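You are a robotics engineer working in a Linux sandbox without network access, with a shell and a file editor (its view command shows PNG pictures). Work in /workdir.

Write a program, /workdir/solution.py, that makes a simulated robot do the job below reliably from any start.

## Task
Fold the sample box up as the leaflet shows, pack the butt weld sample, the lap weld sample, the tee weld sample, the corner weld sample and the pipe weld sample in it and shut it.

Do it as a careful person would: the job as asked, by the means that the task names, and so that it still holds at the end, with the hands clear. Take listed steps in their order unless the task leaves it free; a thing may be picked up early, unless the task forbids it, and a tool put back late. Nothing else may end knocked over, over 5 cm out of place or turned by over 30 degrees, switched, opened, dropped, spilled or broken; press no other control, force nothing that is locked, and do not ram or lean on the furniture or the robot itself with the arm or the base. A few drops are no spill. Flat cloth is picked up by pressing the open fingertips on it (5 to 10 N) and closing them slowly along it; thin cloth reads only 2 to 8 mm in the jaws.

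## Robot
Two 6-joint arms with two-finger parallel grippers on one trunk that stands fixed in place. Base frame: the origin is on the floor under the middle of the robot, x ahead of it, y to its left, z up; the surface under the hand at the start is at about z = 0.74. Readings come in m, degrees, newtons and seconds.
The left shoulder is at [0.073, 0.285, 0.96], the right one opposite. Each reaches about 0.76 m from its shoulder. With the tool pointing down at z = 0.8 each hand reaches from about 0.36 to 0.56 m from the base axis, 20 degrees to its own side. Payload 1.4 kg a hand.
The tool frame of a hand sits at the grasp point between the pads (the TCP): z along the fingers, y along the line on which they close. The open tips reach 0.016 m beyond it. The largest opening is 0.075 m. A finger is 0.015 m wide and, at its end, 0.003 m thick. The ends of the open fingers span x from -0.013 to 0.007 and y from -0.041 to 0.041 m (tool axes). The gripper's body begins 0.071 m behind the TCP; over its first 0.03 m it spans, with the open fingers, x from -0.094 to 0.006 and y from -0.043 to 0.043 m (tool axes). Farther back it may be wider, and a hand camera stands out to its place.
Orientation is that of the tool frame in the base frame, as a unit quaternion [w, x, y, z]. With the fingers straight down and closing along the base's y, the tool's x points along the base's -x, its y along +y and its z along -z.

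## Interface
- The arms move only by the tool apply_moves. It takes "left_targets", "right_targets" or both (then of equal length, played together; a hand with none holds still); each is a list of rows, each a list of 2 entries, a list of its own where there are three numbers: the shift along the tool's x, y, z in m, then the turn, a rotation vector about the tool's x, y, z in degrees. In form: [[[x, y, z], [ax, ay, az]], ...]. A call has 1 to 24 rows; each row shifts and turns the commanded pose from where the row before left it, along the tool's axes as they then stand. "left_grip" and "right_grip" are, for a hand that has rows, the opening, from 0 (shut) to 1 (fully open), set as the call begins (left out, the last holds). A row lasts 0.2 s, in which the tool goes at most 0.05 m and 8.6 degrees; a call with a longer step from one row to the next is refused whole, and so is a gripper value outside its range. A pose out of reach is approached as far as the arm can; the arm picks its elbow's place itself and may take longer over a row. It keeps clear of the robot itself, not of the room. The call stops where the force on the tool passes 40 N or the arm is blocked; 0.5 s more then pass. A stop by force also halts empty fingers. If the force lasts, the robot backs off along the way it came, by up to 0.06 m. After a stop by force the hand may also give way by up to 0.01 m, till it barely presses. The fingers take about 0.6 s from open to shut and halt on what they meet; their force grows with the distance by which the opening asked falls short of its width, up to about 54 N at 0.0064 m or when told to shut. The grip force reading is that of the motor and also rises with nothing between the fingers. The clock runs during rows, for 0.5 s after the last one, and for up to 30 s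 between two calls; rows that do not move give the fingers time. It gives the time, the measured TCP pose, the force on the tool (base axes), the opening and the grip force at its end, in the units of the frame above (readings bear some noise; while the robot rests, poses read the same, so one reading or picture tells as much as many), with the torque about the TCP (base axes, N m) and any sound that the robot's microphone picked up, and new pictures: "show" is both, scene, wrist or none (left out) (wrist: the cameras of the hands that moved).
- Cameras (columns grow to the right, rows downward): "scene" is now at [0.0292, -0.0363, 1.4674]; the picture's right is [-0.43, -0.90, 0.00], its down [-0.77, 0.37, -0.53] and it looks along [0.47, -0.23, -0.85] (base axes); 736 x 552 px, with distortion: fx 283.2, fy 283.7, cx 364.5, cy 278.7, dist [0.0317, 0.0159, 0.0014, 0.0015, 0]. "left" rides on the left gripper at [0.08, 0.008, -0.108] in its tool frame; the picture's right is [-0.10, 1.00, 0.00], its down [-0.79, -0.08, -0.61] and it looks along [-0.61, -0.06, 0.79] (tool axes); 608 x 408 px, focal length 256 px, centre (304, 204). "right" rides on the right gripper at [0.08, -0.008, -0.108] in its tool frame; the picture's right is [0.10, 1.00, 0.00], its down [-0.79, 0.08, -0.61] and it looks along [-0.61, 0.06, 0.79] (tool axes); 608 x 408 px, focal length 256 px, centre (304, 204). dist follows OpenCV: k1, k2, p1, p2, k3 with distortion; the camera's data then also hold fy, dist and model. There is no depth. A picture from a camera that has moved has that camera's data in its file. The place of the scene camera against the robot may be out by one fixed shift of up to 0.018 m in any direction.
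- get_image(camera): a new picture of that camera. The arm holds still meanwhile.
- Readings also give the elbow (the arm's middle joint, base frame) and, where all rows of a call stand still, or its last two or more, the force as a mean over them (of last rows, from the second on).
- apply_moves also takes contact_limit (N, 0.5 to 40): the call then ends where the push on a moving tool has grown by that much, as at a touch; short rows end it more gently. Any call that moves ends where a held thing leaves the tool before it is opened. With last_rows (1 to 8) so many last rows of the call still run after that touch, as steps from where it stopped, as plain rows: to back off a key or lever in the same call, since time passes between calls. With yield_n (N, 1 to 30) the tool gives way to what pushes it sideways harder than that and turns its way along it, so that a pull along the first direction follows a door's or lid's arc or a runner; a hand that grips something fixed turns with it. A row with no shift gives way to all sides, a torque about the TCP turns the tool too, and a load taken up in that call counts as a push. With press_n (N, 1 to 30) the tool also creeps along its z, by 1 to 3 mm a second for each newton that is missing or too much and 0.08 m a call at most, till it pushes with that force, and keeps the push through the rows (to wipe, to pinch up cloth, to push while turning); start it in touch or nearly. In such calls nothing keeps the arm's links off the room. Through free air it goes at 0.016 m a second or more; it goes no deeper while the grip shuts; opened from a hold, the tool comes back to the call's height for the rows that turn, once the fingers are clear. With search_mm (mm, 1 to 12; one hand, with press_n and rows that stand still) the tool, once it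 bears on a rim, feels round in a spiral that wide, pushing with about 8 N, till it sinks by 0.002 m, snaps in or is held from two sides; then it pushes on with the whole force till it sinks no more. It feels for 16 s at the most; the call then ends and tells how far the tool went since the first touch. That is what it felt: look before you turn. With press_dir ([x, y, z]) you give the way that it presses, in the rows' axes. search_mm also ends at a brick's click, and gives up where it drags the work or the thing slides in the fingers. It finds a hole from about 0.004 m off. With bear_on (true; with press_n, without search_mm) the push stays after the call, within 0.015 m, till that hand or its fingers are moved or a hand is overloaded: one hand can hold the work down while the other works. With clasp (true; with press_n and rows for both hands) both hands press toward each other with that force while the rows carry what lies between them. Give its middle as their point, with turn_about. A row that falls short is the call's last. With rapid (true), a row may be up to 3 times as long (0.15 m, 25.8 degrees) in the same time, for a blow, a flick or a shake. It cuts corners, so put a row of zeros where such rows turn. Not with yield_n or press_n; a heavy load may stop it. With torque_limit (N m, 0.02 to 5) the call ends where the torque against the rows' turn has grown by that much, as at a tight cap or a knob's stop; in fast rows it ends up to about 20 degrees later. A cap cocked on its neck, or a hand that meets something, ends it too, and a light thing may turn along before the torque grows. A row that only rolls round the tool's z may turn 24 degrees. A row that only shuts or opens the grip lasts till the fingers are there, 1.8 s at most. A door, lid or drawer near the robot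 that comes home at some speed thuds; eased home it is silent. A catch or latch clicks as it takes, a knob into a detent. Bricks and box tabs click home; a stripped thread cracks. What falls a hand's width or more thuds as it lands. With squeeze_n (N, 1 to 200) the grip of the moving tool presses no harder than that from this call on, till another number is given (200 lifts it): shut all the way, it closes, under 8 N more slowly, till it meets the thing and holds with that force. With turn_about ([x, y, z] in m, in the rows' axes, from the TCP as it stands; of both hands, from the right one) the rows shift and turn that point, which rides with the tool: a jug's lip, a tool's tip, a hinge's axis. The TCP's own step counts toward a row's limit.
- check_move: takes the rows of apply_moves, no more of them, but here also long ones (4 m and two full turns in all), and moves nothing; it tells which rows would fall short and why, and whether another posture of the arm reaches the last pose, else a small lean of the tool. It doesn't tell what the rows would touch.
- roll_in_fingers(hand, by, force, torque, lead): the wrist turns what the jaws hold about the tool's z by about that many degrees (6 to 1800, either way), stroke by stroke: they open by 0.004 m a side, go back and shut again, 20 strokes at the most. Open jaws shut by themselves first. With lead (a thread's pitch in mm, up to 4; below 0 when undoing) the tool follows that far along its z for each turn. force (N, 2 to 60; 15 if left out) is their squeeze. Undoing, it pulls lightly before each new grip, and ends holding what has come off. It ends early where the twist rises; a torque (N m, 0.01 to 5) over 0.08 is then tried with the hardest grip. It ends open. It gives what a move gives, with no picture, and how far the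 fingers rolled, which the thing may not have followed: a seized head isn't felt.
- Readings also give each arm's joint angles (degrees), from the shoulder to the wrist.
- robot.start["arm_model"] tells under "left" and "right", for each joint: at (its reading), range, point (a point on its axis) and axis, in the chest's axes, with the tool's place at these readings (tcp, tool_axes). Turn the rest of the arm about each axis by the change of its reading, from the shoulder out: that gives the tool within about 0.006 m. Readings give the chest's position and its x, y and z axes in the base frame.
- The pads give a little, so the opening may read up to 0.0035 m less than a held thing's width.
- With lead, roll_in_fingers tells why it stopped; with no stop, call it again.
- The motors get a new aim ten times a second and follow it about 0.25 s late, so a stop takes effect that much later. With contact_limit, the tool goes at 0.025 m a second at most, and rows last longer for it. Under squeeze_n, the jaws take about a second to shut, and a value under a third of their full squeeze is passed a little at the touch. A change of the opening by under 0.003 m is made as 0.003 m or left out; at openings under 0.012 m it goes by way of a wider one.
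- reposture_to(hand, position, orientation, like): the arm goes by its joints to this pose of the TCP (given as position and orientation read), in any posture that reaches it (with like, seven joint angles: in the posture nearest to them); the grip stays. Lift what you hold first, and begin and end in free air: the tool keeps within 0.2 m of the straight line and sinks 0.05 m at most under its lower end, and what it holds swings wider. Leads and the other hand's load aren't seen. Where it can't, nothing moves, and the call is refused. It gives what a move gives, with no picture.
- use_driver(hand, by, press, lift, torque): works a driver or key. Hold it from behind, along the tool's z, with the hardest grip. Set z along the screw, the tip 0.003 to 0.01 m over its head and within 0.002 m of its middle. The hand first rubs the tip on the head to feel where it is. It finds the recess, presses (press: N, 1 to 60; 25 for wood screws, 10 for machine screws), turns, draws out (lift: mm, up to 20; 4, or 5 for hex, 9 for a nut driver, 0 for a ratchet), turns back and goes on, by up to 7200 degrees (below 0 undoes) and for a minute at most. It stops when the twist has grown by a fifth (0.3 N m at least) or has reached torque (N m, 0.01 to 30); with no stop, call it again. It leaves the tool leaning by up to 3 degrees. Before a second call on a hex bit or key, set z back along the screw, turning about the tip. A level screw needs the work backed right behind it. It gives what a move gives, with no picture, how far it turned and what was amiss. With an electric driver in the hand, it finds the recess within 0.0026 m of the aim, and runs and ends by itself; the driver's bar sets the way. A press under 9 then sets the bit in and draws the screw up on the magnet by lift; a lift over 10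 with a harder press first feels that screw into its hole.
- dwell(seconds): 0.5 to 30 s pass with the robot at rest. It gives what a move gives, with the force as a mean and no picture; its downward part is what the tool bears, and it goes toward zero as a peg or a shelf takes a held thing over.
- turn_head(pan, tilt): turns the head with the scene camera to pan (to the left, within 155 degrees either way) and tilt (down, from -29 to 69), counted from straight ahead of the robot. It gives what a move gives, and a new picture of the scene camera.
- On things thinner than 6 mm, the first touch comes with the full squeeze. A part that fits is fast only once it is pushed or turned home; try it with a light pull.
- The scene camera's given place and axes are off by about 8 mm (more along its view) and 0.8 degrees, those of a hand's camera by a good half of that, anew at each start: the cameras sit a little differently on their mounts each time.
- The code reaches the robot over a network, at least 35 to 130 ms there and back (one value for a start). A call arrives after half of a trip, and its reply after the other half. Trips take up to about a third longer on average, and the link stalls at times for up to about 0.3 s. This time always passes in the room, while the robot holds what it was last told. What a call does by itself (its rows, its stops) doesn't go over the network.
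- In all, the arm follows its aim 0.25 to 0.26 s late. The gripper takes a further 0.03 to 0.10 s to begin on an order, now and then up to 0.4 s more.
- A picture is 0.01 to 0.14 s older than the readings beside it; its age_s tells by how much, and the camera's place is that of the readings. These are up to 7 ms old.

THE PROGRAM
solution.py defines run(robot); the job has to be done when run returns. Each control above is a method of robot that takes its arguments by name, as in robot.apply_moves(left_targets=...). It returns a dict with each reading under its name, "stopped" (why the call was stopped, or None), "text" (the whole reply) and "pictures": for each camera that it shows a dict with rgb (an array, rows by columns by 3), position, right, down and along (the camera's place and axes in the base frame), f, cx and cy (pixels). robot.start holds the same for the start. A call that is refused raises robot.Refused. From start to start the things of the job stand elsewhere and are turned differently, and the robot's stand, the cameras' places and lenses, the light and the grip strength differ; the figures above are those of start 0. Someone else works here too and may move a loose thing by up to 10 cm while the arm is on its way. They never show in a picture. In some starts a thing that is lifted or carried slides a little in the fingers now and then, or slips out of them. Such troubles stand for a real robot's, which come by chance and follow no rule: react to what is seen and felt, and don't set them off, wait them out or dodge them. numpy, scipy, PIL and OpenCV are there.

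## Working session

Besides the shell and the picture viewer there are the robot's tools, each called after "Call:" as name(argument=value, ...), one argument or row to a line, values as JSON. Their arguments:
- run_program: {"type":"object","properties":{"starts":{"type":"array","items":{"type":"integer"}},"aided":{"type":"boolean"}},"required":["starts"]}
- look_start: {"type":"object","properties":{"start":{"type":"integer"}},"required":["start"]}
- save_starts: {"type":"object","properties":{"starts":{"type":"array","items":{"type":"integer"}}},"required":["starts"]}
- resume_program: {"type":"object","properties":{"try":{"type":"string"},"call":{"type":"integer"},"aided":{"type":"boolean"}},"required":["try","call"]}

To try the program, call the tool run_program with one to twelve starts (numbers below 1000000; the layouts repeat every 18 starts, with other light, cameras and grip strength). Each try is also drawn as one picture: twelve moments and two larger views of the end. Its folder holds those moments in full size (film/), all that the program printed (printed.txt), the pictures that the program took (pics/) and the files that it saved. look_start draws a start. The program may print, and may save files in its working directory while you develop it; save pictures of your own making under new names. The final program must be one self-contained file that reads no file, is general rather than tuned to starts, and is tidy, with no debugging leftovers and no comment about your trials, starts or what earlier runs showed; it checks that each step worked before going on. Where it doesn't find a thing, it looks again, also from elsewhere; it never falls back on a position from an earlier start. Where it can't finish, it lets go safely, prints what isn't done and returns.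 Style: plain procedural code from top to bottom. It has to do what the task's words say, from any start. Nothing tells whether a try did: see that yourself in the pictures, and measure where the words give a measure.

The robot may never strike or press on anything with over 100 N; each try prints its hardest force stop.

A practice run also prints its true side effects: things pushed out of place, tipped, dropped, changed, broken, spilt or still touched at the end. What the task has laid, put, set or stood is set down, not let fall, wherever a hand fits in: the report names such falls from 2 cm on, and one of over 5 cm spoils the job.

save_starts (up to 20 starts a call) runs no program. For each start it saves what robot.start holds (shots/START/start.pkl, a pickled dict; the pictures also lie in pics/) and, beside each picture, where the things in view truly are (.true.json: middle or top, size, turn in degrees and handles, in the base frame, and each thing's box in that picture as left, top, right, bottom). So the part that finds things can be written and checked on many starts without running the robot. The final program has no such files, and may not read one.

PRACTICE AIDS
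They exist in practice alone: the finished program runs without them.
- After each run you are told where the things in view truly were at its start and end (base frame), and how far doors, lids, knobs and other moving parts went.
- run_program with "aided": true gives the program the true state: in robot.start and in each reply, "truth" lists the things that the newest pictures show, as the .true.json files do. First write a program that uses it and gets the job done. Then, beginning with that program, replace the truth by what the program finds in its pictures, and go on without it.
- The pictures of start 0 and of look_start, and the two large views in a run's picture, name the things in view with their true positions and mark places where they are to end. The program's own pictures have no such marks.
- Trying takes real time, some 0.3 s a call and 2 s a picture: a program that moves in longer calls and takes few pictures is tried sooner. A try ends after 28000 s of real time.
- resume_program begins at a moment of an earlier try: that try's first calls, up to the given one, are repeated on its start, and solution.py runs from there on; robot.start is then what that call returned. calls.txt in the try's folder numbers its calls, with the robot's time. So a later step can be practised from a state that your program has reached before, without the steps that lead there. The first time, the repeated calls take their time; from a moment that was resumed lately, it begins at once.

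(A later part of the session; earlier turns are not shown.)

```bash
cd /workdir; cat src/g_pick.py; cat src/i_fold.py
```

```text
# ---- Picking a sample up and setting it down ----

def hand_balls(pose, opening):
    """Centres and radii of balls that stand for the right hand and its wrist; the first fifty are the fingers."""
    slices = ((0.014, -0.009, 0.003), (0.002, -0.023, 0.006), (-0.014, -0.039, 0.01), (-0.034, -0.058, 0.016), (-0.056, -0.082, 0.026))
    balls = [(x, side * (opening + thick) / 2, z, thick / 2)
             for z, front, thick in slices for x in np.linspace(front, 0.005 - thick / 2, 5) for side in (-1, 1)]
    balls += [(x, y, -0.087, 0.016) for x in np.linspace(-0.08, -0.008, 4) for y in np.linspace(-0.033, 0.033, 4)]
    balls += [(0.08, -0.008, -0.108, 0.022), (0.04, -0.005, -0.108, 0.01), (-0.044, 0, -0.125, 0.04), (-0.044, 0, -0.165, 0.04)]
    balls = np.array(balls)
    centres, q = pose[0] + balls[:, :3] @ pose[1].T, joints_for("right", *pose)
    pitch = q[1:4].sum() - 90
    motor = centres[-1] + 0.055 * np.array([sd(pitch) * cd(q[0]), sd(pitch) * sd(q[0]), cd(pitch)])
    return np.vstack([centres, motor]), np.r_[balls[:, 3], 0.042]


def box_points(frame, angles):
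    """Points all over the box's panels."""
    points = []
    for name in PANELS:
        corners = outline(name, angles)
        rim = np.concatenate([np.linspace(a, b, int(np.linalg.norm(b - a) / 0.012) + 2) for a, b in zip(corners, np.roll(corners, 1, 0))])
        points += [rim, rim[::2] * 0.66 + corners.mean(0) * 0.34, rim[::4] * 0.3 + corners.mean(0) * 0.7]
    return frame[0] + np.concatenate(points) @ frame[1].T


def obstacles(near, spare):
    """Balls that stand for the raised parts of the box near a place and for all loose samples but one."""
    points = box_points(S["frame"], S["angles"])
    balls = [(*p, 0.003) for p in points if p[2] > TABLE + 0.012 and apart(p, near) < 0.25]
    balls += [(*(other["foot"] + [s * cd(other["yaw"]), s * sd(other["yaw"]), 0.008]), 0.021)
              for other in S["samples"] if other is not spare for s in (-0.011, 0.011)]
    return np.array(balls + [(0, 0, 0, 0)])


def wall_gap(pose, opening):
    """How far the right hand stays from the wall along the table's right edge."""
    centres, radii = hand_balls(pose, opening)
    return (centres[:, 1] - radii).min() - S["table_edge"] + 0.012


def clearance(pose, opening, balls):
    """How far the right hand stays from these balls, the table, the robot's platform and, on its way in too, the wall."""
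    centres, radii = hand_balls(pose, opening)
    x, _, z = centres.T
    return min((cdist(centres, balls[:, :3]) - radii[:, None] - balls[:, 3]).min(), (z - radii)[50:].min() - TABLE,
               (np.maximum(x - 0.16, z - 0.865) - radii).min(), wall_gap(pose, opening) - max(0, 0.03 * pose[1][1, 2]))


def bearing(point):
    """The direction of a point from the right arm's foot."""
    return np.degrees(np.arctan2(point[1] + 0.3, point[0] - 0.06))


def tip_on(foot, heading, tilt):
    """Where the fingers' lowest corner goes so that the pads lie about the middle of a sample."""
    return foot - (0.011 - 0.00024 * tilt) * np.array([cd(heading), sd(heading), 0])


def missed_headings(sample):
    """The headings from which grips at this place have failed."""
    return [heading for foot, heading in S["misses"] if apart(foot, sample["foot"]) < 0.025]


def plan_grip(sample, liked=None, spare=None):
    """The best way to take a sample: heading, tilt, opening, and what speaks against it."""
    balls, plans = obstacles(sample["foot"], spare or sample), []
    for heading in sample["yaw"] + np.arange(0, 360, 10):
        askew = 0 if sample["kind"] == "pipe" else abs((heading - sample["yaw"] + 90) % 180 - 90)
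        for tilt in (4, 12, 20, 28, 35, 41, 45):
            pose = leaning(tip_on(sample["foot"], heading, tilt), heading, tilt)
            room = margin("right", *pose)
            if room > 1 and margin("right", pose[0] - 0.07 * pose[1][:, 2], pose[1]) > 1:
                opening = 0.073 if askew >= 15 else 0.058 if wall_gap(pose, 0.058) > 0.008 else 0.05
                cost = abs(tilt - 20) / 50 + min(askew / 20, 1 + (90 - askew) / 20) + max(0, 10 - room) / 15
                cost += 200 * max(0, 0.01 - clearance(pose, opening, balls))
                cost += abs((heading - bearing(sample["foot"]) + 180) % 360 - 180) / 400
                cost += sum(0.4 + 0.8 * (cd(heading - tried) > cd(25)) for tried in missed_headings(sample))
                plans.append((heading, tilt, opening, cost + (0 if liked is None else 0.3 * (1 - cd(heading - liked)))))
    return min(plans, key=lambda plan: plan[-1], default=(bearing(sample["foot"]), 45, 0.073, np.inf))


def travel(goal, height=None):
    """Aims that take the right hand up to height, else to above the lid's flap, then across and over to goal."""
    (p, R, _), (q, Q) = S["aim"]["right"], goal[:2]
    height = height or TABLE + max(0.15, outline("flap", S["angles"])[:, 2].max() + 0.047)
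    p, q = np.r_[p[:2], max(p[2], height)], np.r_[q[:2], max(q[2], height)]
    halfway = chain("right", (joints_for("right", p, R) + joints_for("right", q, Q)) / 2)[1]
    return [(p, R), ((p + q) / 2, halfway), (q, Q), goal]


def look_at(sample, heading, tilt):
    """Hover over a sample and measure it anew."""
    tip = tip_on(sample["foot"], heading, tilt)
    for extra in range(0, 60, 5):
        pose = leaning(tip + 0.02 * UP, heading, min(tilt + extra, 50), 0.07 + max(0, tilt + extra - 50) / 300)
        if margin("right", *pose) > 3:
            break
    pose[0][1] += max(0, 0.012 - wall_gap(pose, 0.075))
    near = apart(pose[0], S["aim"]["right"][0]) < 0.12 and sample["foot"][1] < S["frame"][0][1] - 0.38
    r = go(right=pose if near else travel(pose), grips={"right": 1}, show="wrist", rest=3)
    prepare(r["pictures"]["right"])
    seen = fit_sample(hand_camera("right", r), sample["foot"], 0.028, sample)
    if seen["quality"] < 0.4:
        S["misses"].append((sample["foot"], heading))
        raise RuntimeError("it is not where it was seen")
    sample.update(seen, quality=max(seen["quality"], 0.9 * sample["quality"]))
    stretch = np.clip(apart(seen["foot"], (0.06, -0.3)) - 0.55, 0, 0.13)
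    sample["foot"] = seen["foot"] + (0.006 + 0.1 * stretch) * rot(UP, heading)[:, 0]  # a stretched arm sees things too near


def draw_near(sample):
    """Set the shut fingertips on or behind a sample that lies too far off for a grip, with the hand on its side, and slide it nearer."""
    def reaching(back, height, press=0):
        return sample["foot"] + (0.02 - back) * ahead + height * UP - R @ TIP, R, np.r_[-press * UP, np.cross(R @ TIP, -press * UP)]

    ahead = rot(UP, bearing(sample["foot"]) - 4)[:, 0]
    R = axes(ahead * sd(56) - UP * cd(56), np.cross(UP, ahead))
    go(right=[reaching(0.08, 0.11), reaching(0, 0.045)], grips={"right": 0}, squeeze_n=30, rest=1)
    go(right=reaching(0, 0.003), step=0.004)
    height = min(tip_of("right")[2] - sample["foot"][2], 0.018)
    press = 7 if height > 0.011 else 0
    go(right=reaching(0, height, press))
    go(right=reaching(0.08, height, press), step=0.006)
    go(right=[reaching(0.08, height), reaching(0.09, 0.11)], step=0.015, rest=0)
    sample["foot"] = sample["foot"] - 0.055 * ahead


def pick(sample):
    """Take a sample and lift it a little."""
    heading, tilt, *_ = plan_grip(sample)
    for _ in range(5):
        before, liked = sample["foot"], heading
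        look_at(sample, heading, tilt)
        heading, tilt, opening, cost = plan_grip(sample, liked)
        if cost == np.inf:
            draw_near(sample)
        elif apart(before, sample["foot"]) < 0.006 and cd(heading - liked) > cd(25):
            break
    if cost == np.inf:
        raise RuntimeError("it lies out of reach")
    deeper = (0, 0.009, 0, -0.009)[len(missed_headings(sample)) % 4]
    tip = tip_on(sample["foot"], heading, tilt) + deeper * rot(UP, heading)[:, 0]
    S["misses"].append((sample["foot"], heading))
    go(right=leaning(tip + 0.012 * UP, heading, tilt, 0.03), grips={"right": opening / 0.075}, step=0.025, rest=1)
    go(right=[leaning(tip + 0.01 * UP, heading, tilt), leaning(tip - 0.002 * UP, heading, tilt)], step=0.005)
    if tip_of("right")[2] > tip[2] + 0.013:
        raise RuntimeError("the fingers landed on something")
    width = shut("right", leaning(tip - 0.001 * UP, heading, tilt), 45)
    S["hold"] = dict(foot=sample["foot"], heading=heading, tilt=tilt, width=width)
    go(right=leaning(tip + 0.025 * UP, heading, tilt), step=0.01)
    check_hold()
    S["misses"].pop()


def holding():
    return S["hold"] is not None and S["last"]["right_width"] > 0.0015


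def check_hold():
    if not holding():
        raise RuntimeError("the fingers are empty")


def set_down(foot, heading, tilt, height=None):
    """Carry what the right hand holds to foot, at this height or else above the lid's flap, set it down and let go."""
    tip = tip_on(np.asarray(foot), heading, tilt)
    go(right=travel(leaning(np.r_[tip[:2], height or 0.83], heading, tilt), height), step=0.03, rest=0)
    go(right=leaning(tip + 0.012 * UP, heading, tilt), step=0.015, rest=1)
    check_hold()
    go(right=leaning(tip - 0.002 * UP, heading, tilt), step=0.005)
    S["hold"] = None
    go(right=leaning(tip, heading, tilt), grips={"right": min(1, (S["last"]["right_width"] + 0.011) / 0.075)}, rest=3)
    go(right=[leaning(tip + 0.03 * UP, heading, tilt), leaning(tip + 0.085 * UP, heading, tilt)], step=0.02, rest=0)


def distance_to(mask):
    return CELL * cv2.distanceTransform((~mask).astype(np.uint8), cv2.DIST_L2, 5)


def room_from_blank(places):
    """For each cell of the table, how far it is from the flat blank at any of these places."""
    swept = np.zeros(CELLS, np.uint8)
    for origin, B in map(frame_of, places):
        for name in PANELS:
            cv2.fillPoly(swept, [np.int32(((origin + outline(name, {}) @ B.T)[:, :2] - CORNER)[:, ::-1] / CELL)], 1)
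    return distance_to(swept > 0)


def cell_of(point):
    return tuple(np.round((np.asarray(point)[:2] - CORNER) / CELL).clip(0, np.subtract(CELLS, 1)).astype(int))


def free_spot(sample, room):
    """A level place near the right arm that is clear of the blank, the wall and the other samples."""
    x, y = CORNER[:, None, None] + CELL * np.indices(CELLS)
    wood, plate = (distance_to(cv2.morphologyEx(S[key].astype(np.uint8), cv2.MORPH_CLOSE, np.ones((5, 5))) == 0)
                   for key in ("wood", "plate"))
    crowd = np.min([apart((x, y), other["foot"]) for other in S["samples"] if other is not sample] + [np.ones(CELLS)], axis=0)
    lacks = (0.034 - np.maximum(wood, plate), 0.056 - room, 0.072 - crowd, S["table_edge"] + 0.055 - y, 0.27 - x,
             apart((x, y), (0.06, -0.3)) - 0.52)
    cost = 30 * np.maximum(lacks, 0).sum(0) + 0.3 * apart((x, y), sample["foot"]) - np.minimum(crowd, 0.1)
    cell = np.unravel_index(cost.argmin(), CELLS)
    return np.array([x[cell], y[cell], TABLE + PLATE * (plate[cell] > wood[cell])])


def set_aside(sample, room):
    """Put the held sample down on a free spot, lying so that it is easy to take again."""
    foot, hold = free_spot(sample, room), S["hold"]
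    heading, tilt, *_ = plan_grip(dict(sample, foot=foot, kind="pipe"), spare=sample)
    set_down(foot, heading, max(tilt, min(hold["tilt"], 35) - 8), 0.79)
    sample.update(foot=foot, yaw=sample["yaw"] + heading - hold["heading"])


# ---- Folding the box in the order of the leaflet ----

# Where the box is to stand (x, y, yaw) so that the arms reach well.
FLAT_PLACE, NEAR_PLACE, WORK_PLACE = (0.303, 0.14, 0), (0.361, 0.145, 0), (0.335, 0.135, 0)
TIP_PLACE, ROLL_PLACE = (0.335, 0.15, 0), (0.355, 0.135, 0)
WING_PLACES = {"far wing": (0.358, 0.14, -8), "near wing": (0.372, 0.165, 4)}
FLAP_PLACE, PACK_PLACE = (0.374, 0.14, 4), (0.34, 0.125, 0)
# How far each ear is bent so that it springs back to about upright.
EARS = {"far back ear": 149, "near back ear": 149, "far front ear": 145, "near front ear": 145}
BACK_EARS = ("far back ear", "near back ear")
BACK_WALL = span("back wall", 0, 45)
SET_TIME = 4  # seconds for which a crease is held


def angle(name):
    return S["angles"].get(name, 0)


def on_panel(name, angles, point, heading, camera, back=0, moment=0):
    """An aim that has the panel between the jaws: the tip at a point of the flat blank (mm), the fingers along heading."""
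    R, t = folded(name, angles)
    Z = np.array([cd(heading), sd(heading), 0])
    tip = np.r_[np.array(point) / 1000, CARD / 2] - back * Z
    p, tool, wrench = at(R @ tip + t, R @ Z, R @ np.cross(UP, Z) * camera)
    return p, tool, wrench + np.r_[0, 0, 0, S["frame"][1] @ R @ np.cross(crease(name)[1], UP) * moment]


def has_card(hand):
    return 0.0004 < S["last"][hand + "_width"] < 0.008


def pinch(hand, aim, squeeze):
    """Shut the fingers on the card."""
    if not 0.0004 < shut(hand, aim, squeeze) < 0.012:
        raise RuntimeError("the fingers missed the card")


def side_lean(name, tilt):
    """How far the hand leans along the crease, so that it keeps clear of the robot's platform."""
    return 0 if name == "far side" else 0.75 * max(0, tilt - 20)


def straddle(name, inside, tilt, width, press=0, z=CARD, outer=0):
    """The inner fingertip on the base, inside (m) from the crease; the outer finger beyond the side's edge."""
    hinge, out = crease(name)
    Z, X, lean = out * sd(tilt) - UP * cd(tilt), np.array([0, 1.0, 0]), side_lean(name, tilt)
    Z, X = Z * cd(lean) - X * sd(lean), X * cd(lean) + Z * sd(lean)
    side = -np.sign(axes(Z, X)[:, 1] @ out)
    inner_tip = np.array([-0.002, side * (width / 2 + 0.001), 0.016])
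    p, R, wrench = at(hinge * [1, 1, 0] - out * inside + UP * z, Z, X, [0, 0, -press], inner_tip)
    return p, R, wrench + np.r_[-outer * UP, np.cross(R @ [-0.002, -side * width / 2, 0.016], -outer * UP)]


def side_grip(name, hand, bend, lean=0, back=0, moment=0):
    m, h = (1 if name == "far side" else -1), (1 if hand == "left" else -1)
    return on_panel(name, {name: bend}, (104 * m, 0), 90 + 90 * m + lean * m * h, -m * h, back, moment)


def lever_side(name):
    """Clamp the side's edge against a fingertip that bears on the base, and rock the hand to bend the side up.
    Tells whether the side came up so far that the hand now holds it by its faces."""
    def stance_of(bend):
        return min(0.025, 0.069 - 0.0535 * cd(bend)), 0.0535 * sd(bend)

    def width(tilt):
        return inside * cd(tilt) + np.sqrt(max(0.0535 ** 2 - (rise + inside * sd(tilt)) ** 2, 0)) - 0.001

    go(left=[raised("left", 0.86), straddle(name, 0.015, -2, 0.075, z=0.085)], grips={"left": 1}, show="wrist", rest=3)
    look("left", span(name, max(0, angle(name) - 10), 70))
    (inside, rise), top, first = stance_of(angle(name)), 43, 17 if name == "far side" else 14
    flat = angle(name) < 13
    dip = -2 - flat * 1.5 * (S["attempt"] // 2 % 3)  # the outer finger goes lower where it has missed the edge
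    go(left=[straddle(name, inside, dip, 0.075, z=0.07), straddle(name, inside, dip, 0.075, z=0.01)], step=0.02)
    go(left=straddle(name, inside, dip, 0.075, z=-0.003), step=0.004)
< truncated lines 291-354 >
...ld_near_side():
    """Take the near side a stage further: the left hand levers it up, the right one bends it past upright."""
    name = "near side"
    if angle(name) <= 45:
        bring_to(NEAR_PLACE, 0.015, 7)
        if lever_side(name):
            leave_side(name, "left", WORK_PLACE)
        return
    bring_to((0.337, 0.125, 0))
    park("left")
    pinch_side(name, "right", 33)
    overfold_side(name, "right", 33, 90)
    leave_side(name, "right", WORK_PLACE, 33)


def ear_grip(name, bend, back=0, side=87):
    m, n = (1 if "far" in name else -1), (1 if "front" in name else -1)
    spot = (126, -117) if name == "far back ear" else (121 * m, 114 * n)  # any deeper, the inner finger would meet the side
    return on_panel(name, {PANELS[name][0]: side, name: bend}, spot, 90 + 90 * m, -n, back, max(bend - 90, 0) / 300)


def on_blank(height, press=0):
    """The right fingertips over the flat lid."""
    return at([0, -0.25, 0.005 + height], [0, sd(30), -cd(30)], [0, -1, 0], -press * UP)


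def fold_ear(name):
    """Bend an ear in, while the right hand holds the blank down by its lid."""
    if S["aim"]["right"][0][2] > TABLE + 0.04:
        bring_to(WORK_PLACE)
        go(right=[raised("right"), on_blank(0.12), on_blank(0.012)], grips={"right": 1}, rest=1)
        go(right=on_blank(-0.002), step=0.004, rest=1)
        go(right=on_blank(0, 14))
        overlook("left")
    first, top = max(angle(name), 15), EARS[name]
    p, R = ear_grip(name, angle(name), 0, angle(PANELS[name][0]))[0], ear_grip(name, first)[1]
    go(left=(p + 0.055 * UP, R), grips={"left": 0.7}, rest=0)
    go(left=(p, R), step=0.02)
    pinch("left", ear_grip(name, first), 30)
    go(left=[ear_grip(name, a) for a in np.linspace(first, top, 12)[1:]], turn=8.3)
    ask("dwell", seconds=SET_TIME)
    go(left=[ear_grip(name, a) for a in np.linspace(top, 88, 5)[1:]], turn=8.3, rest=1)
    go(left=ear_grip(name, 88), grips={"left": 0.3}, rest=3)
    go(left=ear_grip(name, 88, 0.06), show="wrist")
    S["angles"][name] = 84
    look("left", span(name, -10, 100))


def tipped(pose, name, bend, press=0):
    """The aim carried along as the box is tipped about the crease of this wall."""
    origin, B = S["frame"]
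    hinge, out = crease(name)
    turn, pivot = rot(B @ np.cross(UP, out), bend), origin + B @ hinge
    return pivot + turn @ (pose[0] - pivot), turn @ pose[1], np.r_[-press * UP, 0, 0, 0]


def tip_box(grip, wall, top):
    """Tip the held box onto this wall, so that the table bends its crease. The push comes late, or the card would turn in the jaws."""
    go(left=[tipped(grip, wall, a, 4.5 * (a / top) ** 3) for a in np.linspace(0, top, 9)[1:]])
    ask("dwell", seconds=SET_TIME)
    go(left=[tipped(grip, wall, a) for a in np.linspace(top, 0, 9)[1:]])


def raise_front_wall():
    """Tip the box onto its front wall, so that a finger fits under that wall afterwards."""
    def grip(bend, back=0):
        return on_panel("far side", {"far side": bend}, (110, 30), 158, -1, back)

    bring_to(WORK_PLACE)
    go(left=[raised("left", 0.85), grip(angle("far side"), 0.07)], grips={"left": 0.5}, rest=0)
    go(left=grip(angle("far side")), step=0.02)
    pinch("left", grip(88), 60)
    S["frame"] = frame_of(TIP_PLACE)
    go(left=grip(88), step=0.015, rest=0)
    tip_box(grip(88), "front wall", 76)
    S["frame"] = frame_of(ROLL_PLACE)
    go(left=grip(88), step=0.015)
    least = 22 if has_card("left") else 0
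    go(left=grip(88), grips={"left": 0.4}, rest=3)
    go(left=grip(88, 0.07), rest=0)
    overlook("left", span("front wall", least, 70))


def astride(tip, tilt, width, force=(0, 0, 0)):
    """The left hand with its jaws along v: the leading fingertip at (v, z) in mm, the fingers pointing back by tilt."""
    return at(np.r_[0, tip] / 1000, [0, -sd(tilt), -cd(tilt)], [-1, 0, 0], force, np.array([-0.002, -width / 2, 0.016]))


def on_inner_wall(front, fold, reach, tilt, push):
    """The leading fingertip on the inner wall's outer face, reach (mm) from the base along the card."""
    top = min(0.6 * fold, 90)
    R, t = folded("inner wall", {"front wall": front, "wall top": top, "inner wall": fold - top})
    tip = R @ [0, 0.074 + reach / 1000, -0.001] + t
    return astride(1000 * tip[1:], tilt, 0.05, push * R[:, 2] if np.isscalar(push) else push)


def near_grip(bend, back=0, press=0):
    p, R, _ = on_panel("near side", {"near side": bend}, (-110, -8), 30, -1, back)
    return p, R, np.r_[-press * UP, 0, 0, 0]


# The inner wall's way over the ears: its bend, the finger's place on it (mm), the hand's tilt and its push (N).
ROLL = ((25, 96, 35, (0, -2, -1)), (50, 95, 20, (0, -2, -2.5)), (75, 93, 5, (0, -1, -4)), (100, 91, 0, (0, 0, -4)),
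        (120, 91, 0, (0, 1, -4)), (140, 91, 0, (0, 2, -4)), (160, 93, 0, (0, 3, -3)))
FRONT_STATES = [{"front wall": front, "wall top": 0.55 * fold, "inner wall": 0.45 * fold}
                for front in range(10, 76, 4) for fold in (0, 35, 70, 105)]
ROLLED, LOCKED = {"front wall": 89, "wall top": 70, "inner wall": 108}, {"front wall": 89, "wall top": 80, "inner wall": 100}
FRONT_STATES += [ROLLED, LOCKED, {**ROLLED, "inner wall": 90}]


def roll_inner_wall():
    """Push the straight wall up with the leading finger and roll it over the ears."""
    first = angle("front wall") - 7
    go(left=[astride((190, 55), 45, 0.05), on_inner_wall(first, 0, 96, 45, 0)], rest=0)
    go(left=[on_inner_wall(a, 0, 96, 45, 1) for a in np.linspace(first + 8, 86, 6)], step=0.015)
    for fold, reach, tilt, push in ROLL:
        go(left=on_inner_wall(88, fold, reach, tilt, push), step=0.006, turn=4)
    go(left=astride((50, 11), -8, 0.05, (0, 3, 0)), step=0.005, turn=3)


def nip_inner_wall():
    """Where the wall is already hooked, push it up with the trailing finger and bring the leading one down on the hook."""
    def behind(bend, reach, tilt, width, force=(0, 0, 0)):
        return astride((76 + reach * cd(bend) - width * cd(tilt), reach * sd(bend) + width * sd(tilt)), tilt, width / 1000, force)

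    first = angle("front wall") - 15
    go(left=[behind(first, 100, 50, 75), behind(first, 42, 50, 75)], grips={"left": 1}, step=0.02, rest=0)
    go(left=[behind(a, 42, 50, 75, (0, -1, 0)) for a in np.linspace(first + 15, 90, 5)], step=0.012)
    go(left=behind(90, 42, 50, 22, (0, -1.5, 0)), grips={"left": 0.3}, step=0.009)
    go(left=behind(90, 38, 25, 22, (0, -1.5, -5)), step=0.004, turn=4)
    ask("dwell", seconds=SET_TIME)
    go(left=[behind(90, 32, 0, 22, (0, 0, -5)), behind(90, 13, -8, 22, (0, 1, -3))], step=0.004, turn=4)


def roll_front_wall():
    """Hold the near side; push the front wall up, roll the inner wall over the ears and press its tabs home."""
    bring_to(ROLL_PLACE, 0.035, 12)
    p, R = near_grip(angle("near side"))[0], near_grip(88)[1]
    go(right=[raised("right"), (p - 0.07 * R[:, 2], R)], left=[raised("left"), astride((190, 120), 45, 0.05)],
       grips={"right": 0.5, "left": 0.67}, rest=0)
    go(right=(p, R), step=0.02)
    pinch("right", near_grip(91, 0, 1), 60)
    go(right=near_grip(91, 0, 6))
    if inner_bend() < 50:
        roll_inner_wall()
    else:
        nip_inner_wall()
    go(left=astride((62, 11), -8, 0.016), grips={"left": 0}, squeeze_n=60, step=0.01, rest=7)
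    go(left=astride((66, 13), 0, 0.009), step=0.005, turn=3)
    go(left=astride((66, 13), 0, 0.009), grips={"left": 0.14}, rest=3)
    press_tabs()
    go(right=near_grip(91, 0, 1), rest=0)
    go(right=near_grip(90), grips={"right": 0.4}, rest=2)
    go(right=near_grip(90, 0.08), rest=0)
    park("right")
    look_at_front()


def press_tabs():
    """Grip the double wall lightly and slide down it till both tabs click into their slots; then lift the hand off."""
    for squeeze in (18, 14, 24, 12, 18, 14):
        go(left=astride((70, 28), 0, 0), step=0.005, rest=1)
        go(left=astride((70, 28), 0, 0), grips={"left": 0}, squeeze_n=squeeze, rest=6)
        doubled = 0.0055 < S["last"]["left_width"] < 0.014
        for height in (22, 12):
            if doubled and S["clicks"] < 2:
                go(left=astride((70, height), 0, 0, -21 * UP), step=0.003)
        go(left=true_pose("left"))
        go(left=S["aim"]["left"], grips={"left": 0.16}, rest=3)
        if S["clicks"] >= 2 or not doubled:
            break
    go(left=S["aim"]["left"], grips={"left": 0.4})
    go(left=astride((70, 100), 0, 0), step=0.02, rest=0)


def look_at_front():
    go(left=astride((70, 105), 0, 0), grips={"left": 0.5}, show="wrist")
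    if S["clicks"] >= 2:
        S["angles"].update(LOCKED)
        look("left")
    else:
        overlook("left", FRONT_STATES)


def seat_tabs():
    """Press home an inner wall that already hangs inside the box."""
    go(left=[raised("left"), astride((55, 100), 0, 0.03)], grips={"left": 0.4}, rest=0)
    go(left=astride((55, 28), 0, 0.03), step=0.02)
    press_tabs()
    look_at_front()


def inner_bend():
    return angle("wall top") + angle("inner wall")


def lock_front_wall():
    """Go on with the front wall from the stage at which it is."""
    if inner_bend() > 145:
        seat_tabs()
    elif angle("front wall") < 26:
        raise_front_wall()
    else:
        S["clicks"] = 0
        roll_front_wall()


def holder(bend=89, back=0, press=0):
    """The left hand's grip on the near side."""
    p, R, _ = on_panel("near side", {"near side": bend}, (-112, 15), -32, 1, back)
    return p, R, np.r_[-press * UP, 0, 0, 0]


def take_hold():
    """Grip the near side with the left hand, unless it does so already."""
    if not has_card("left"):
        bring_to((0.355, 0.135, 0), 0.055, 18)
        go(left=[raised("left"), holder(back=0.07)], grips={"left": 0.5}, rest=0)
        go(left=holder(), step=0.02)
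        pinch("left", holder(), 60)


def carry(place, press=6):
    """Slide the box to this place by its near side and hold it down there."""
    take_hold()
    S["frame"] = frame_of(place)
    go(left=holder(), step=0.015, rest=1)
    go(left=holder(press=press))


def look_at_lid(*choices):
    overlook("right", BACK_WALL, *choices)


def raise_back_wall():
    """Tip the box onto its back wall, so that the lid stays off the table afterwards."""
    if has_card("left"):
        let_go()
        look_at_lid()
    park("right")
    carry((0.335, 0.145, 0), 0)
    tip_box(holder(), "back wall", 68)
    go(left=holder(), grips={"left": 0.2}, rest=3)
    pinch("left", holder(), 60)
    carry(WING_PLACES["far wing"])
    S["angles"]["back wall"] = 25
    look_at_lid()


def present_lid(place):
    """Hold the box at this place, with room for a finger under its lid."""
    for _ in range(3):
        if angle("back wall") < 14:
            raise_back_wall()
        if off_place(place, 0.008, 4) or not has_card("left"):
            carry(place)
            look_at_lid()
        if angle("back wall") >= 14:
            return
    raise RuntimeError("the lid lies too low")


def wing_grip(name, bend, back=0):
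    m = 1 if name == "far wing" else -1
    return on_panel(name, {**S["angles"], name: bend}, (114 * m, -222), 92 + 8 * m, m, back, bend / 900)


def fold_wing(name):
    """Bend one of the lid's wings past upright, while the left hand holds the box."""
    present_lid(WING_PLACES[name])
    first = max(angle(name), 10 if name == "far wing" else 50)
    p, R = wing_grip(name, angle(name))[0], wing_grip(name, first)[1]
    behind = p - 0.05 * S["frame"][1] @ folded("lid", S["angles"])[0][:, 1]
    go(right=[(behind + 0.05 * UP, wing_grip(name, first + 20)[1]), (behind, R)], grips={"right": 0.8}, rest=1)
    go(right=(p, R), step=0.02)
    go(right=(p, R), grips={"right": 0.3}, rest=1)
    pinch("right", wing_grip(name, first), 40)
    go(right=[wing_grip(name, a) for a in np.linspace(first, 152, 12)[1:]], turn=8.3)
    ask("dwell", seconds=SET_TIME)
    go(right=[wing_grip(name, a) for a in np.linspace(152, 90, 5)[1:]], turn=8.3, rest=1)
    least = 60 if has_card("right") else 0
    go(right=wing_grip(name, 90), grips={"right": 0.3}, rest=3)
    go(right=wing_grip(name, 90, 0.06), rest=0)
    S["angles"][name] = 86
    look_at_lid(span(name, least, 100))


def flap_grip(bend, back=0):
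    return on_panel("flap", {**S["angles"], "lid": angle("lid") - bend / 8, "flap": bend}, (0, -282), 62, 1, back, bend / 900)


def fold_flap():
    """Bend the lid's flap past upright, while the left hand holds the box."""
    present_lid(FLAP_PLACE)
    first, top = angle("flap"), 108 + angle("flap") / 4
    p, R, _ = flap_grip(first, 0.07)
    go(right=[(p + 0.05 * UP, R), (p, R)], grips={"right": 0.7}, rest=0)
    go(right=flap_grip(first), step=0.02)
    pinch("right", flap_grip(first), 40)
    go(right=[flap_grip(a) for a in np.linspace(first, top, 10)[1:]], turn=8.3)
    ask("dwell", seconds=SET_TIME)
    go(right=[flap_grip(a) for a in np.linspace(top, 0.6 * top, 4)[1:]], turn=8.3, rest=1)
    least = 30 if has_card("right") else -10
    go(right=flap_grip(0.6 * top), grips={"right": 0.4}, rest=2)
    go(right=flap_grip(0.6 * top, 0.07), rest=0)
    S["angles"]["flap"] = 60
    look_at_lid(span("flap", least, 90))


def release_box():
    carry(PACK_PLACE)
    go(left=holder(), rest=1)
    go(left=holder(), grips={"left": 0.35}, rest=2)
    go(left=holder(back=0.08), rest=0)
    park("left")
    look_at_lid()


def set_box_ready():
    """Leave the open box where the right hand can fill it."""
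    see_to("set the box ready", release_box, lambda: not has_card("left") and not off_place(PACK_PLACE, 0.02, 9), "right", BACK_WALL)


def fold_box():
    see_to("fold the far side", fold_far_side, lambda: angle("far side") >= 76, "left", span("far side", 0, 100), tries=16)
    with suppress(RuntimeError):  # a side that leans out lifts its ear into the inner wall's way
        see_to("set the far side upright", fold_far_side, lambda: angle("far side") >= 82, "left", span("far side", 0, 100), tries=2)
    see_to("fold the near side", fold_near_side, lambda: angle("near side") >= 76, "left", span("near side", 0, 100), tries=20)
    for name in EARS:
        see_to(f"fold the {name}", lambda: fold_ear(name), lambda: angle(name) >= 74, "left", span(name, -10, 100))
    go(right=raised("right", 0.8), rest=0)
    park("right")
    see_to("raise the front wall", raise_front_wall, lambda: angle("front wall") >= 28, "left", span("front wall", 0, 70))
    S["clicks"] = 0
    see_to("lock the front wall", lock_front_wall, lambda: S["clicks"] >= 2, "left", FRONT_STATES, tries=6)
    S["angles"].update(LOCKED | dict.fromkeys(SIDES + ("far front ear", "near front ear"), 89))
    see_to("raise the back wall", raise_back_wall, lambda: angle("back wall") >= 17, "right", BACK_WALL)
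    for name in WING_PLACES:
        see_to(f"fold the {name}", lambda: fold_wing(name), lambda: angle(name) >= 74, "right", BACK_WALL, span(name, 0, 100))
    see_to("fold the flap", fold_flap, lambda: angle("flap") >= 48, "right", BACK_WALL, span("flap", -10, 90))
    set_box_ready()
```

```bash
cd /workdir; python3 -c "
from PIL import Image, ImageDraw
import glob
ns=['045_scene','053_scene','067_scene','081_scene','101_scene','110_scene']
W=Image.new('RGB',(3*480,2*400))
for i,n in enumerate(ns):
    im=Image.open('runs/071_start80/pics/%s.png'%n).convert('RGB'); w,h=im.size
    im=im.crop((int(w*.34),int(h*.25),int(w*.70),int(h*.65))).resize((480,400),Image.LANCZOS)
    ImageDraw.Draw(im).text((4,4),n,fill=(255,255,0))
    W.paste(im,(480*(i%3),400*(i//3)))
W.save('v/a.png')
"
```

```text
(no output)
```

View /workdir/v/a.png

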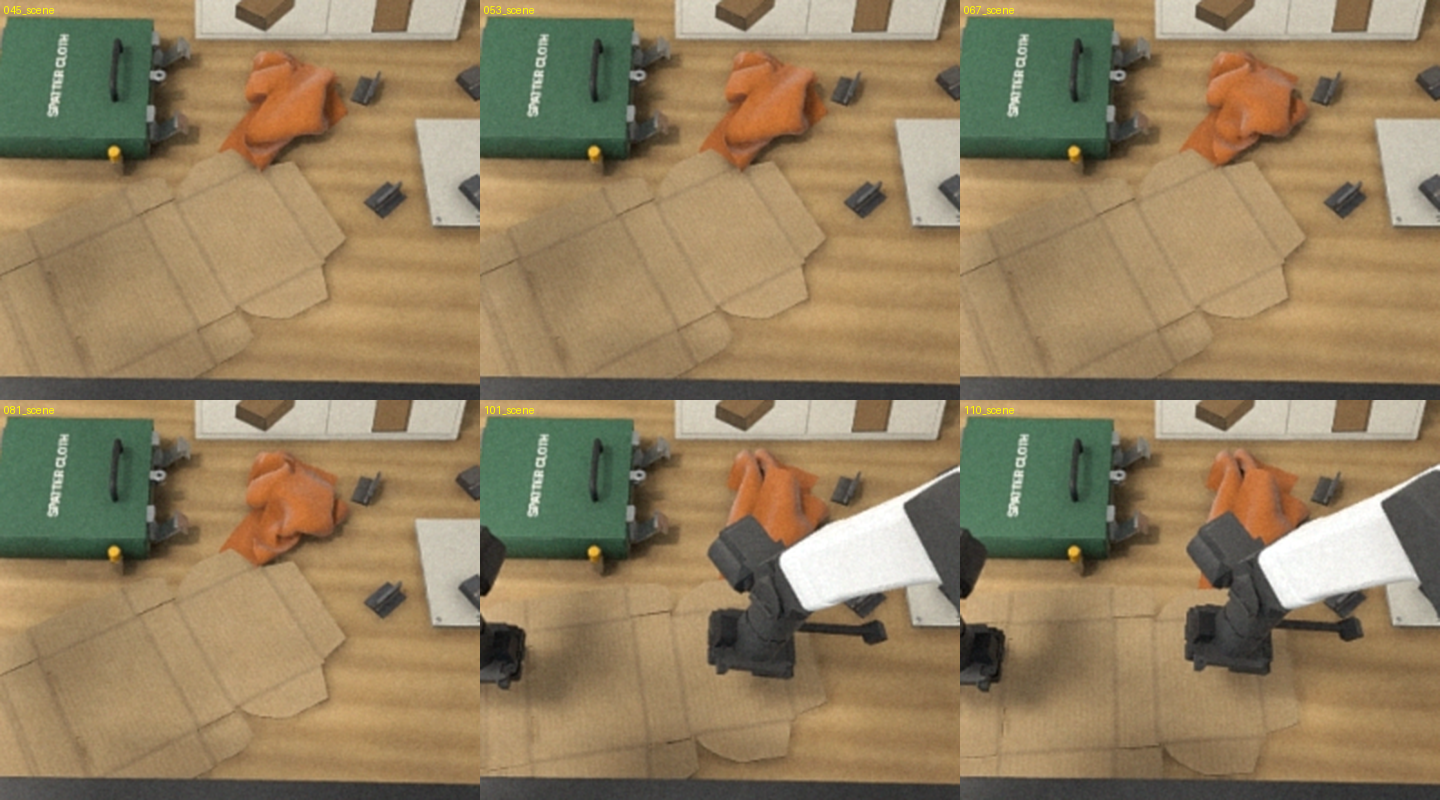

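Call:
run_program(
  starts=[84,85,86,87,88,89,90,91,92,93,94,95],
  aided=false,
)

```text
start 84: the program ran to its end; ended at 1101 s after 439 calls; force stops 2, the hardest at 46 N; side effects: none; picture: runs/072_start84/film.png
truly, at the start (base frame, m): sample box middle [0.331, 0.124, 0.741], turned 179.0 degrees; butt weld sample middle [0.455, -0.154, 0.748], turned 76.0 degrees; sample box inside top [0.331, 0.122, 0.743], turned 179.0 degrees; lap weld sample middle [0.621, -0.252, 0.748], turned 47.0 degrees; tee weld sample middle [0.526, -0.311, 0.762], turned -101.0 degrees; corner weld sample middle [0.342, -0.204, 0.754], turned -65.0 degrees; pipe weld sample middle [0.495, -0.408, 0.758], turned 102.0 degrees; sample box right back ear middle [0.211, 0.027, 0.741], turned to 0.0 degrees (shut 90.0, open 0.0); sample box back wall middle [0.329, 0.023, 0.741], turned to -0.0 degrees (shut 90.0, open 0.0); sample box right side middle [0.213, 0.127, 0.741], turned to -0.0 degrees (shut 90.0, open 0.0); sample box right lid wing middle [0.219, -0.073, 0.742], turned to 0.0 degrees (shut 90.0, open 0.0); sample box lid middle [0.326, -0.073, 0.742], turned to 0.0 degrees (shut 90.0, open 0.0); sample box lid flap middle [0.324, -0.163, 0.742], turned to -0.1 degrees (shut 90.0, open 0.0); sample box left back ear middle [0.447, 0.021, 0.741], turned to 0.0 degrees (shut 90.0, open 0.0); sample box right front ear middle [0.216, 0.227, 0.741], turned to -0.0 degrees (shut 90.0, open 0.0); sample box left lid wing middle [0.433, -0.078, 0.742], turned to 0.0 degrees (shut 90.0, open 0.0)
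truly, at the end (base frame, m): sample box middle [0.332, 0.133, 0.741], turned 177.0 degrees; butt weld sample middle [0.381, 0.147, 0.751], turned 176.0 degrees; sample box inside top [0.332, 0.131, 0.743], turned 177.0 degrees; lap weld sample middle [0.37, 0.086, 0.751], turned 177.0 degrees; sample box wall top middle [0.336, 0.204, 0.795], turned to 80.6 degrees (shut 90.0, open 0.0); sample box front wall middle [0.336, 0.207, 0.768], turned to 89.5 degrees (shut 90.0, open 0.0); sample box inner wall middle [0.336, 0.2, 0.77], turned to 98.5 degrees (shut 90.0, open 0.0); sample box lid flap middle [0.336, 0.196, 0.769], turned to 86.2 degrees (shut 90.0, open 0.0); sample box right side middle [0.24, 0.138, 0.768], turned to 89.6 degrees (shut 90.0, open 0.0); sample box right lid wing middle [0.244, 0.134, 0.773], turned to 88.0 degrees (shut 90.0, open 0.0); sample box lid middle [0.332, 0.126, 0.793], turned to 93.6 degrees (shut 90.0, open 0.0); locking pin middle [0.488, 0.225, 0.769], turned 0.0 degrees; sample box left lid wing middle [0.419, 0.124, 0.773], turned to 88.0 degrees (shut 90.0, open 0.0); sample box left side middle [0.424, 0.128, 0.768], turned to 89.6 degrees (shut 90.0, open 0.0); sample box right back ear middle [0.266, 0.066, 0.768], turned to 89.5 degrees (shut 90.0, open 0.0); clamp nut middle [0.52, 0.532, 0.762], turned -90.0 degrees
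truly, parts that move: sample box right back ear turns from 90 (shut) to 0 (open) degrees: 0 at the start, -12.4 to 149.7 on the way, 89.5 at the end; sample box back wall turns from 90 (shut) to 0 (open) degrees: -0 at the start, -1.5 to 90.5 on the way, 87.7 at the end; sample box right side turns from 90 (shut) to 0 (open) degrees: -0 at the start, -0 to 140.6 on the way, 89.6 at the end; sample box right lid wing turns from 90 (shut) to 0 (open) degrees: 0 at the start, 0 to 150.1 on the way, 88 at the end; sample box lid turns from 90 (shut) to 0 (open) degrees: 0 at the start, -1.3 to 93.9 on the way, 93.6 at the end; sample box lid flap turns from 90 (shut) to 0 (open) degrees: -0.1 at the start, -16.8 to 106 on the way, 86.2 at the end; sample box left back ear turns from 90 (shut) to 0 (open) degrees: 0 at the start, -18.9 to 150.4 on the way, 89.5 at the end; sample box right front ear turns from 90 (shut) to 0 (open) degrees: -0 at the start, -12.4 to 145.6 on the way, 89.9 at the end
raise the back wall: stopped in row 6 (left hand): the force on the tool passed its limit at 46 N (the readings are from after the stop); the commanded pose is now the measured one
pack a sample: the fingers landed on something
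pack a sample: the fingers landed on something
The box is folded, packed and shut.

start 85: the program ran to its end; ended at 1078 s after 422 calls; force stops 0; side effects: none; picture: runs/072_start85/film.png
truly, at the start (base frame, m): sample box middle [0.356, 0.071, 0.742], turned -170.0 degrees; butt weld sample middle [0.47, -0.175, 0.751], turned 29.0 degrees; sample box inside top [0.356, 0.07, 0.743], turned -170.0 degrees; lap weld sample middle [0.323, -0.249, 0.75], turned -47.0 degrees; tee weld sample middle [0.386, -0.347, 0.758], turned 1.0 degrees; corner weld sample middle [0.508, -0.43, 0.762], turned 93.0 degrees; pipe weld sample middle [0.613, -0.311, 0.752], turned 141.0 degrees; sample box right back ear middle [0.257, -0.048, 0.742], turned to 0.0 degrees (shut 90.0, open 0.0); sample box right side middle [0.239, 0.051, 0.742], turned to 0.1 degrees (shut 90.0, open 0.0); sample box back wall middle [0.373, -0.028, 0.742], turned to -0.2 degrees (shut 90.0, open 0.0); sample box right lid wing middle [0.285, -0.144, 0.742], turned to 0.3 degrees (shut 90.0, open 0.0); sample box lid middle [0.389, -0.122, 0.741], turned to 0.2 degrees (shut 90.0, open 0.0); sample box right front ear middle [0.222, 0.149, 0.742], turned to 0.5 degrees (shut 90.0, open 0.0); sample box front wall middle [0.338, 0.17, 0.742], turned to -0.0 degrees (shut 90.0, open 0.0); sample box lid flap middle [0.405, -0.212, 0.741], turned to -0.0 degrees (shut 90.0, open 0.0); sample box left back ear middle [0.489, -0.007, 0.743], turned to 2.8 degrees (shut 90.0, open 0.0)
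truly, at the end (base frame, m): sample box middle [0.347, 0.126, 0.741], turned 178.0 degrees; butt weld sample middle [0.291, 0.147, 0.751], turned 178.0 degrees; sample box inside top [0.347, 0.124, 0.743], turned 178.0 degrees; pipe weld sample middle [0.394, 0.148, 0.755], turned -132.0 degrees; sample box wall top middle [0.349, 0.196, 0.795], turned to 80.1 degrees (shut 90.0, open 0.0); sample box front wall middle [0.349, 0.2, 0.768], turned to 89.6 degrees (shut 90.0, open 0.0); sample box inner wall middle [0.349, 0.193, 0.77], turned to 99.0 degrees (shut 90.0, open 0.0); sample box lid flap middle [0.349, 0.188, 0.766], turned to 84.8 degrees (shut 90.0, open 0.0); stop pin middle [0.45, 0.484, 0.774], turned -90.0 degrees; sample box right side middle [0.255, 0.129, 0.768], turned to 89.8 degrees (shut 90.0, open 0.0); sample box right lid wing middle [0.259, 0.124, 0.771], turned to 88.1 degrees (shut 90.0, open 0.0); sample box lid middle [0.347, 0.118, 0.791], turned to 95.0 degrees (shut 90.0, open 0.0); clamp nut middle [0.52, 0.482, 0.762], turned -90.0 degrees; locking pin middle [0.488, 0.175, 0.769], turned 0.0 degrees; sample box left lid wing middle [0.434, 0.118, 0.771], turned to 89.0 degrees (shut 90.0, open 0.0); sample box left side middle [0.438, 0.122, 0.768], turned to 89.8 degrees (shut 90.0, open 0.0)
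truly, parts that move: sample box right back ear turns from 90 (shut) to 0 (open) degrees: 0 at the start, -13.4 to 149.8 on the way, 89.5 at the end; sample box right side turns from 90 (shut) to 0 (open) degrees: 0.1 at the start, 0.1 to 141.1 on the way, 89.8 at the end; sample box back wall turns from 90 (shut) to 0 (open) degrees: -0.2 at the start, -1.5 to 90.5 on the way, 87.8 at the end; sample box right lid wing turns from 90 (shut) to 0 (open) degrees: 0.3 at the start, 0.3 to 149.6 on the way, 88.1 at the end; sample box lid turns from 90 (shut) to 0 (open) degrees: 0.2 at the start, -1.6 to 95 on the way, 95 at the end; sample box right front ear turns from 90 (shut) to 0 (open) degrees: 0.5 at the start, -13.4 to 145.6 on the way, 89.6 at the end; sample box front wall turns from 90 (shut) to 0 (open) degrees: -0 at the start, -0 to 90.5 on the way, 89.6 at the end; sample box lid flap turns from 90 (shut) to 0 (open) degrees: -0 at the start, -16.4 to 105.1 on the way, 84.8 at the end
The box is folded, packed and shut.

start 86: the program ran to its end; ended at 1047 s after 428 calls; force stops 1, the hardest at 40 N; side effects: none; picture: runs/072_start86/film.png
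truly, at the start (base frame, m): sample box middle [0.357, 0.145, 0.742], turned -165.0 degrees; butt weld sample middle [0.286, -0.29, 0.748], turned 49.0 degrees; sample box inside top [0.358, 0.143, 0.744], turned -165.0 degrees; lap weld sample middle [0.286, -0.194, 0.748], turned -138.0 degrees; tee weld sample middle [0.674, -0.291, 0.752], turned 92.0 degrees; corner weld sample middle [0.356, -0.192, 0.754], turned -119.0 degrees; pipe weld sample middle [0.534, -0.294, 0.762], turned -123.0 degrees; sample box right back ear middle [0.269, 0.018, 0.742], turned to -0.0 degrees (shut 90.0, open 0.0); sample box right side middle [0.243, 0.115, 0.742], turned to 0.1 degrees (shut 90.0, open 0.0); sample box back wall middle [0.383, 0.048, 0.743], turned to -0.0 degrees (shut 90.0, open 0.0); sample box right lid wing middle [0.305, -0.075, 0.742], turned to 0.1 degrees (shut 90.0, open 0.0); sample box right front ear middle [0.217, 0.211, 0.742], turned to 0.1 degrees (shut 90.0, open 0.0); sample box lid flap middle [0.431, -0.133, 0.742], turned to -0.1 degrees (shut 90.0, open 0.0); sample box lid middle [0.407, -0.045, 0.743], turned to -0.4 degrees (shut 90.0, open 0.0); sample box front wall middle [0.331, 0.242, 0.742], turned to 0.0 degrees (shut 90.0, open 0.0); sample box wall top middle [0.324, 0.271, 0.742], turned to -0.0 degrees (shut 90.0, open 0.0)
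truly, at the end (base frame, m): sample box middle [0.348, 0.126, 0.741], turned 175.0 degrees; sample box inside top [0.347, 0.124, 0.743], turned 175.0 degrees; tee weld sample middle [0.342, 0.087, 0.755], turned 177.0 degrees; sample box wall top middle [0.353, 0.197, 0.795], turned to 81.4 degrees (shut 90.0, open 0.0); sample box right front ear middle [0.291, 0.202, 0.768], turned to 89.6 degrees (shut 90.0, open 0.0); sample box front wall middle [0.354, 0.2, 0.768], turned to 89.6 degrees (shut 90.0, open 0.0); sample box inner wall middle [0.353, 0.194, 0.769], turned to 99.0 degrees (shut 90.0, open 0.0); sample box lid flap middle [0.353, 0.189, 0.767], turned to 83.9 degrees (shut 90.0, open 0.0); sample box right side middle [0.256, 0.134, 0.768], turned to 89.7 degrees (shut 90.0, open 0.0); sample box right lid wing middle [0.26, 0.129, 0.772], turned to 88.1 degrees (shut 90.0, open 0.0); sample box lid middle [0.347, 0.119, 0.792], turned to 94.4 degrees (shut 90.0, open 0.0); locking pin middle [0.488, 0.225, 0.769], turned 0.0 degrees; sample box left lid wing middle [0.435, 0.114, 0.772], turned to 88.1 degrees (shut 90.0, open 0.0); sample box left side middle [0.439, 0.119, 0.768], turned to 89.7 degrees (shut 90.0, open 0.0); clamp nut middle [0.52, 0.532, 0.762], turned -90.0 degrees; sample box right back ear middle [0.28, 0.061, 0.768], turned to 89.6 degrees (shut 90.0, open 0.0)
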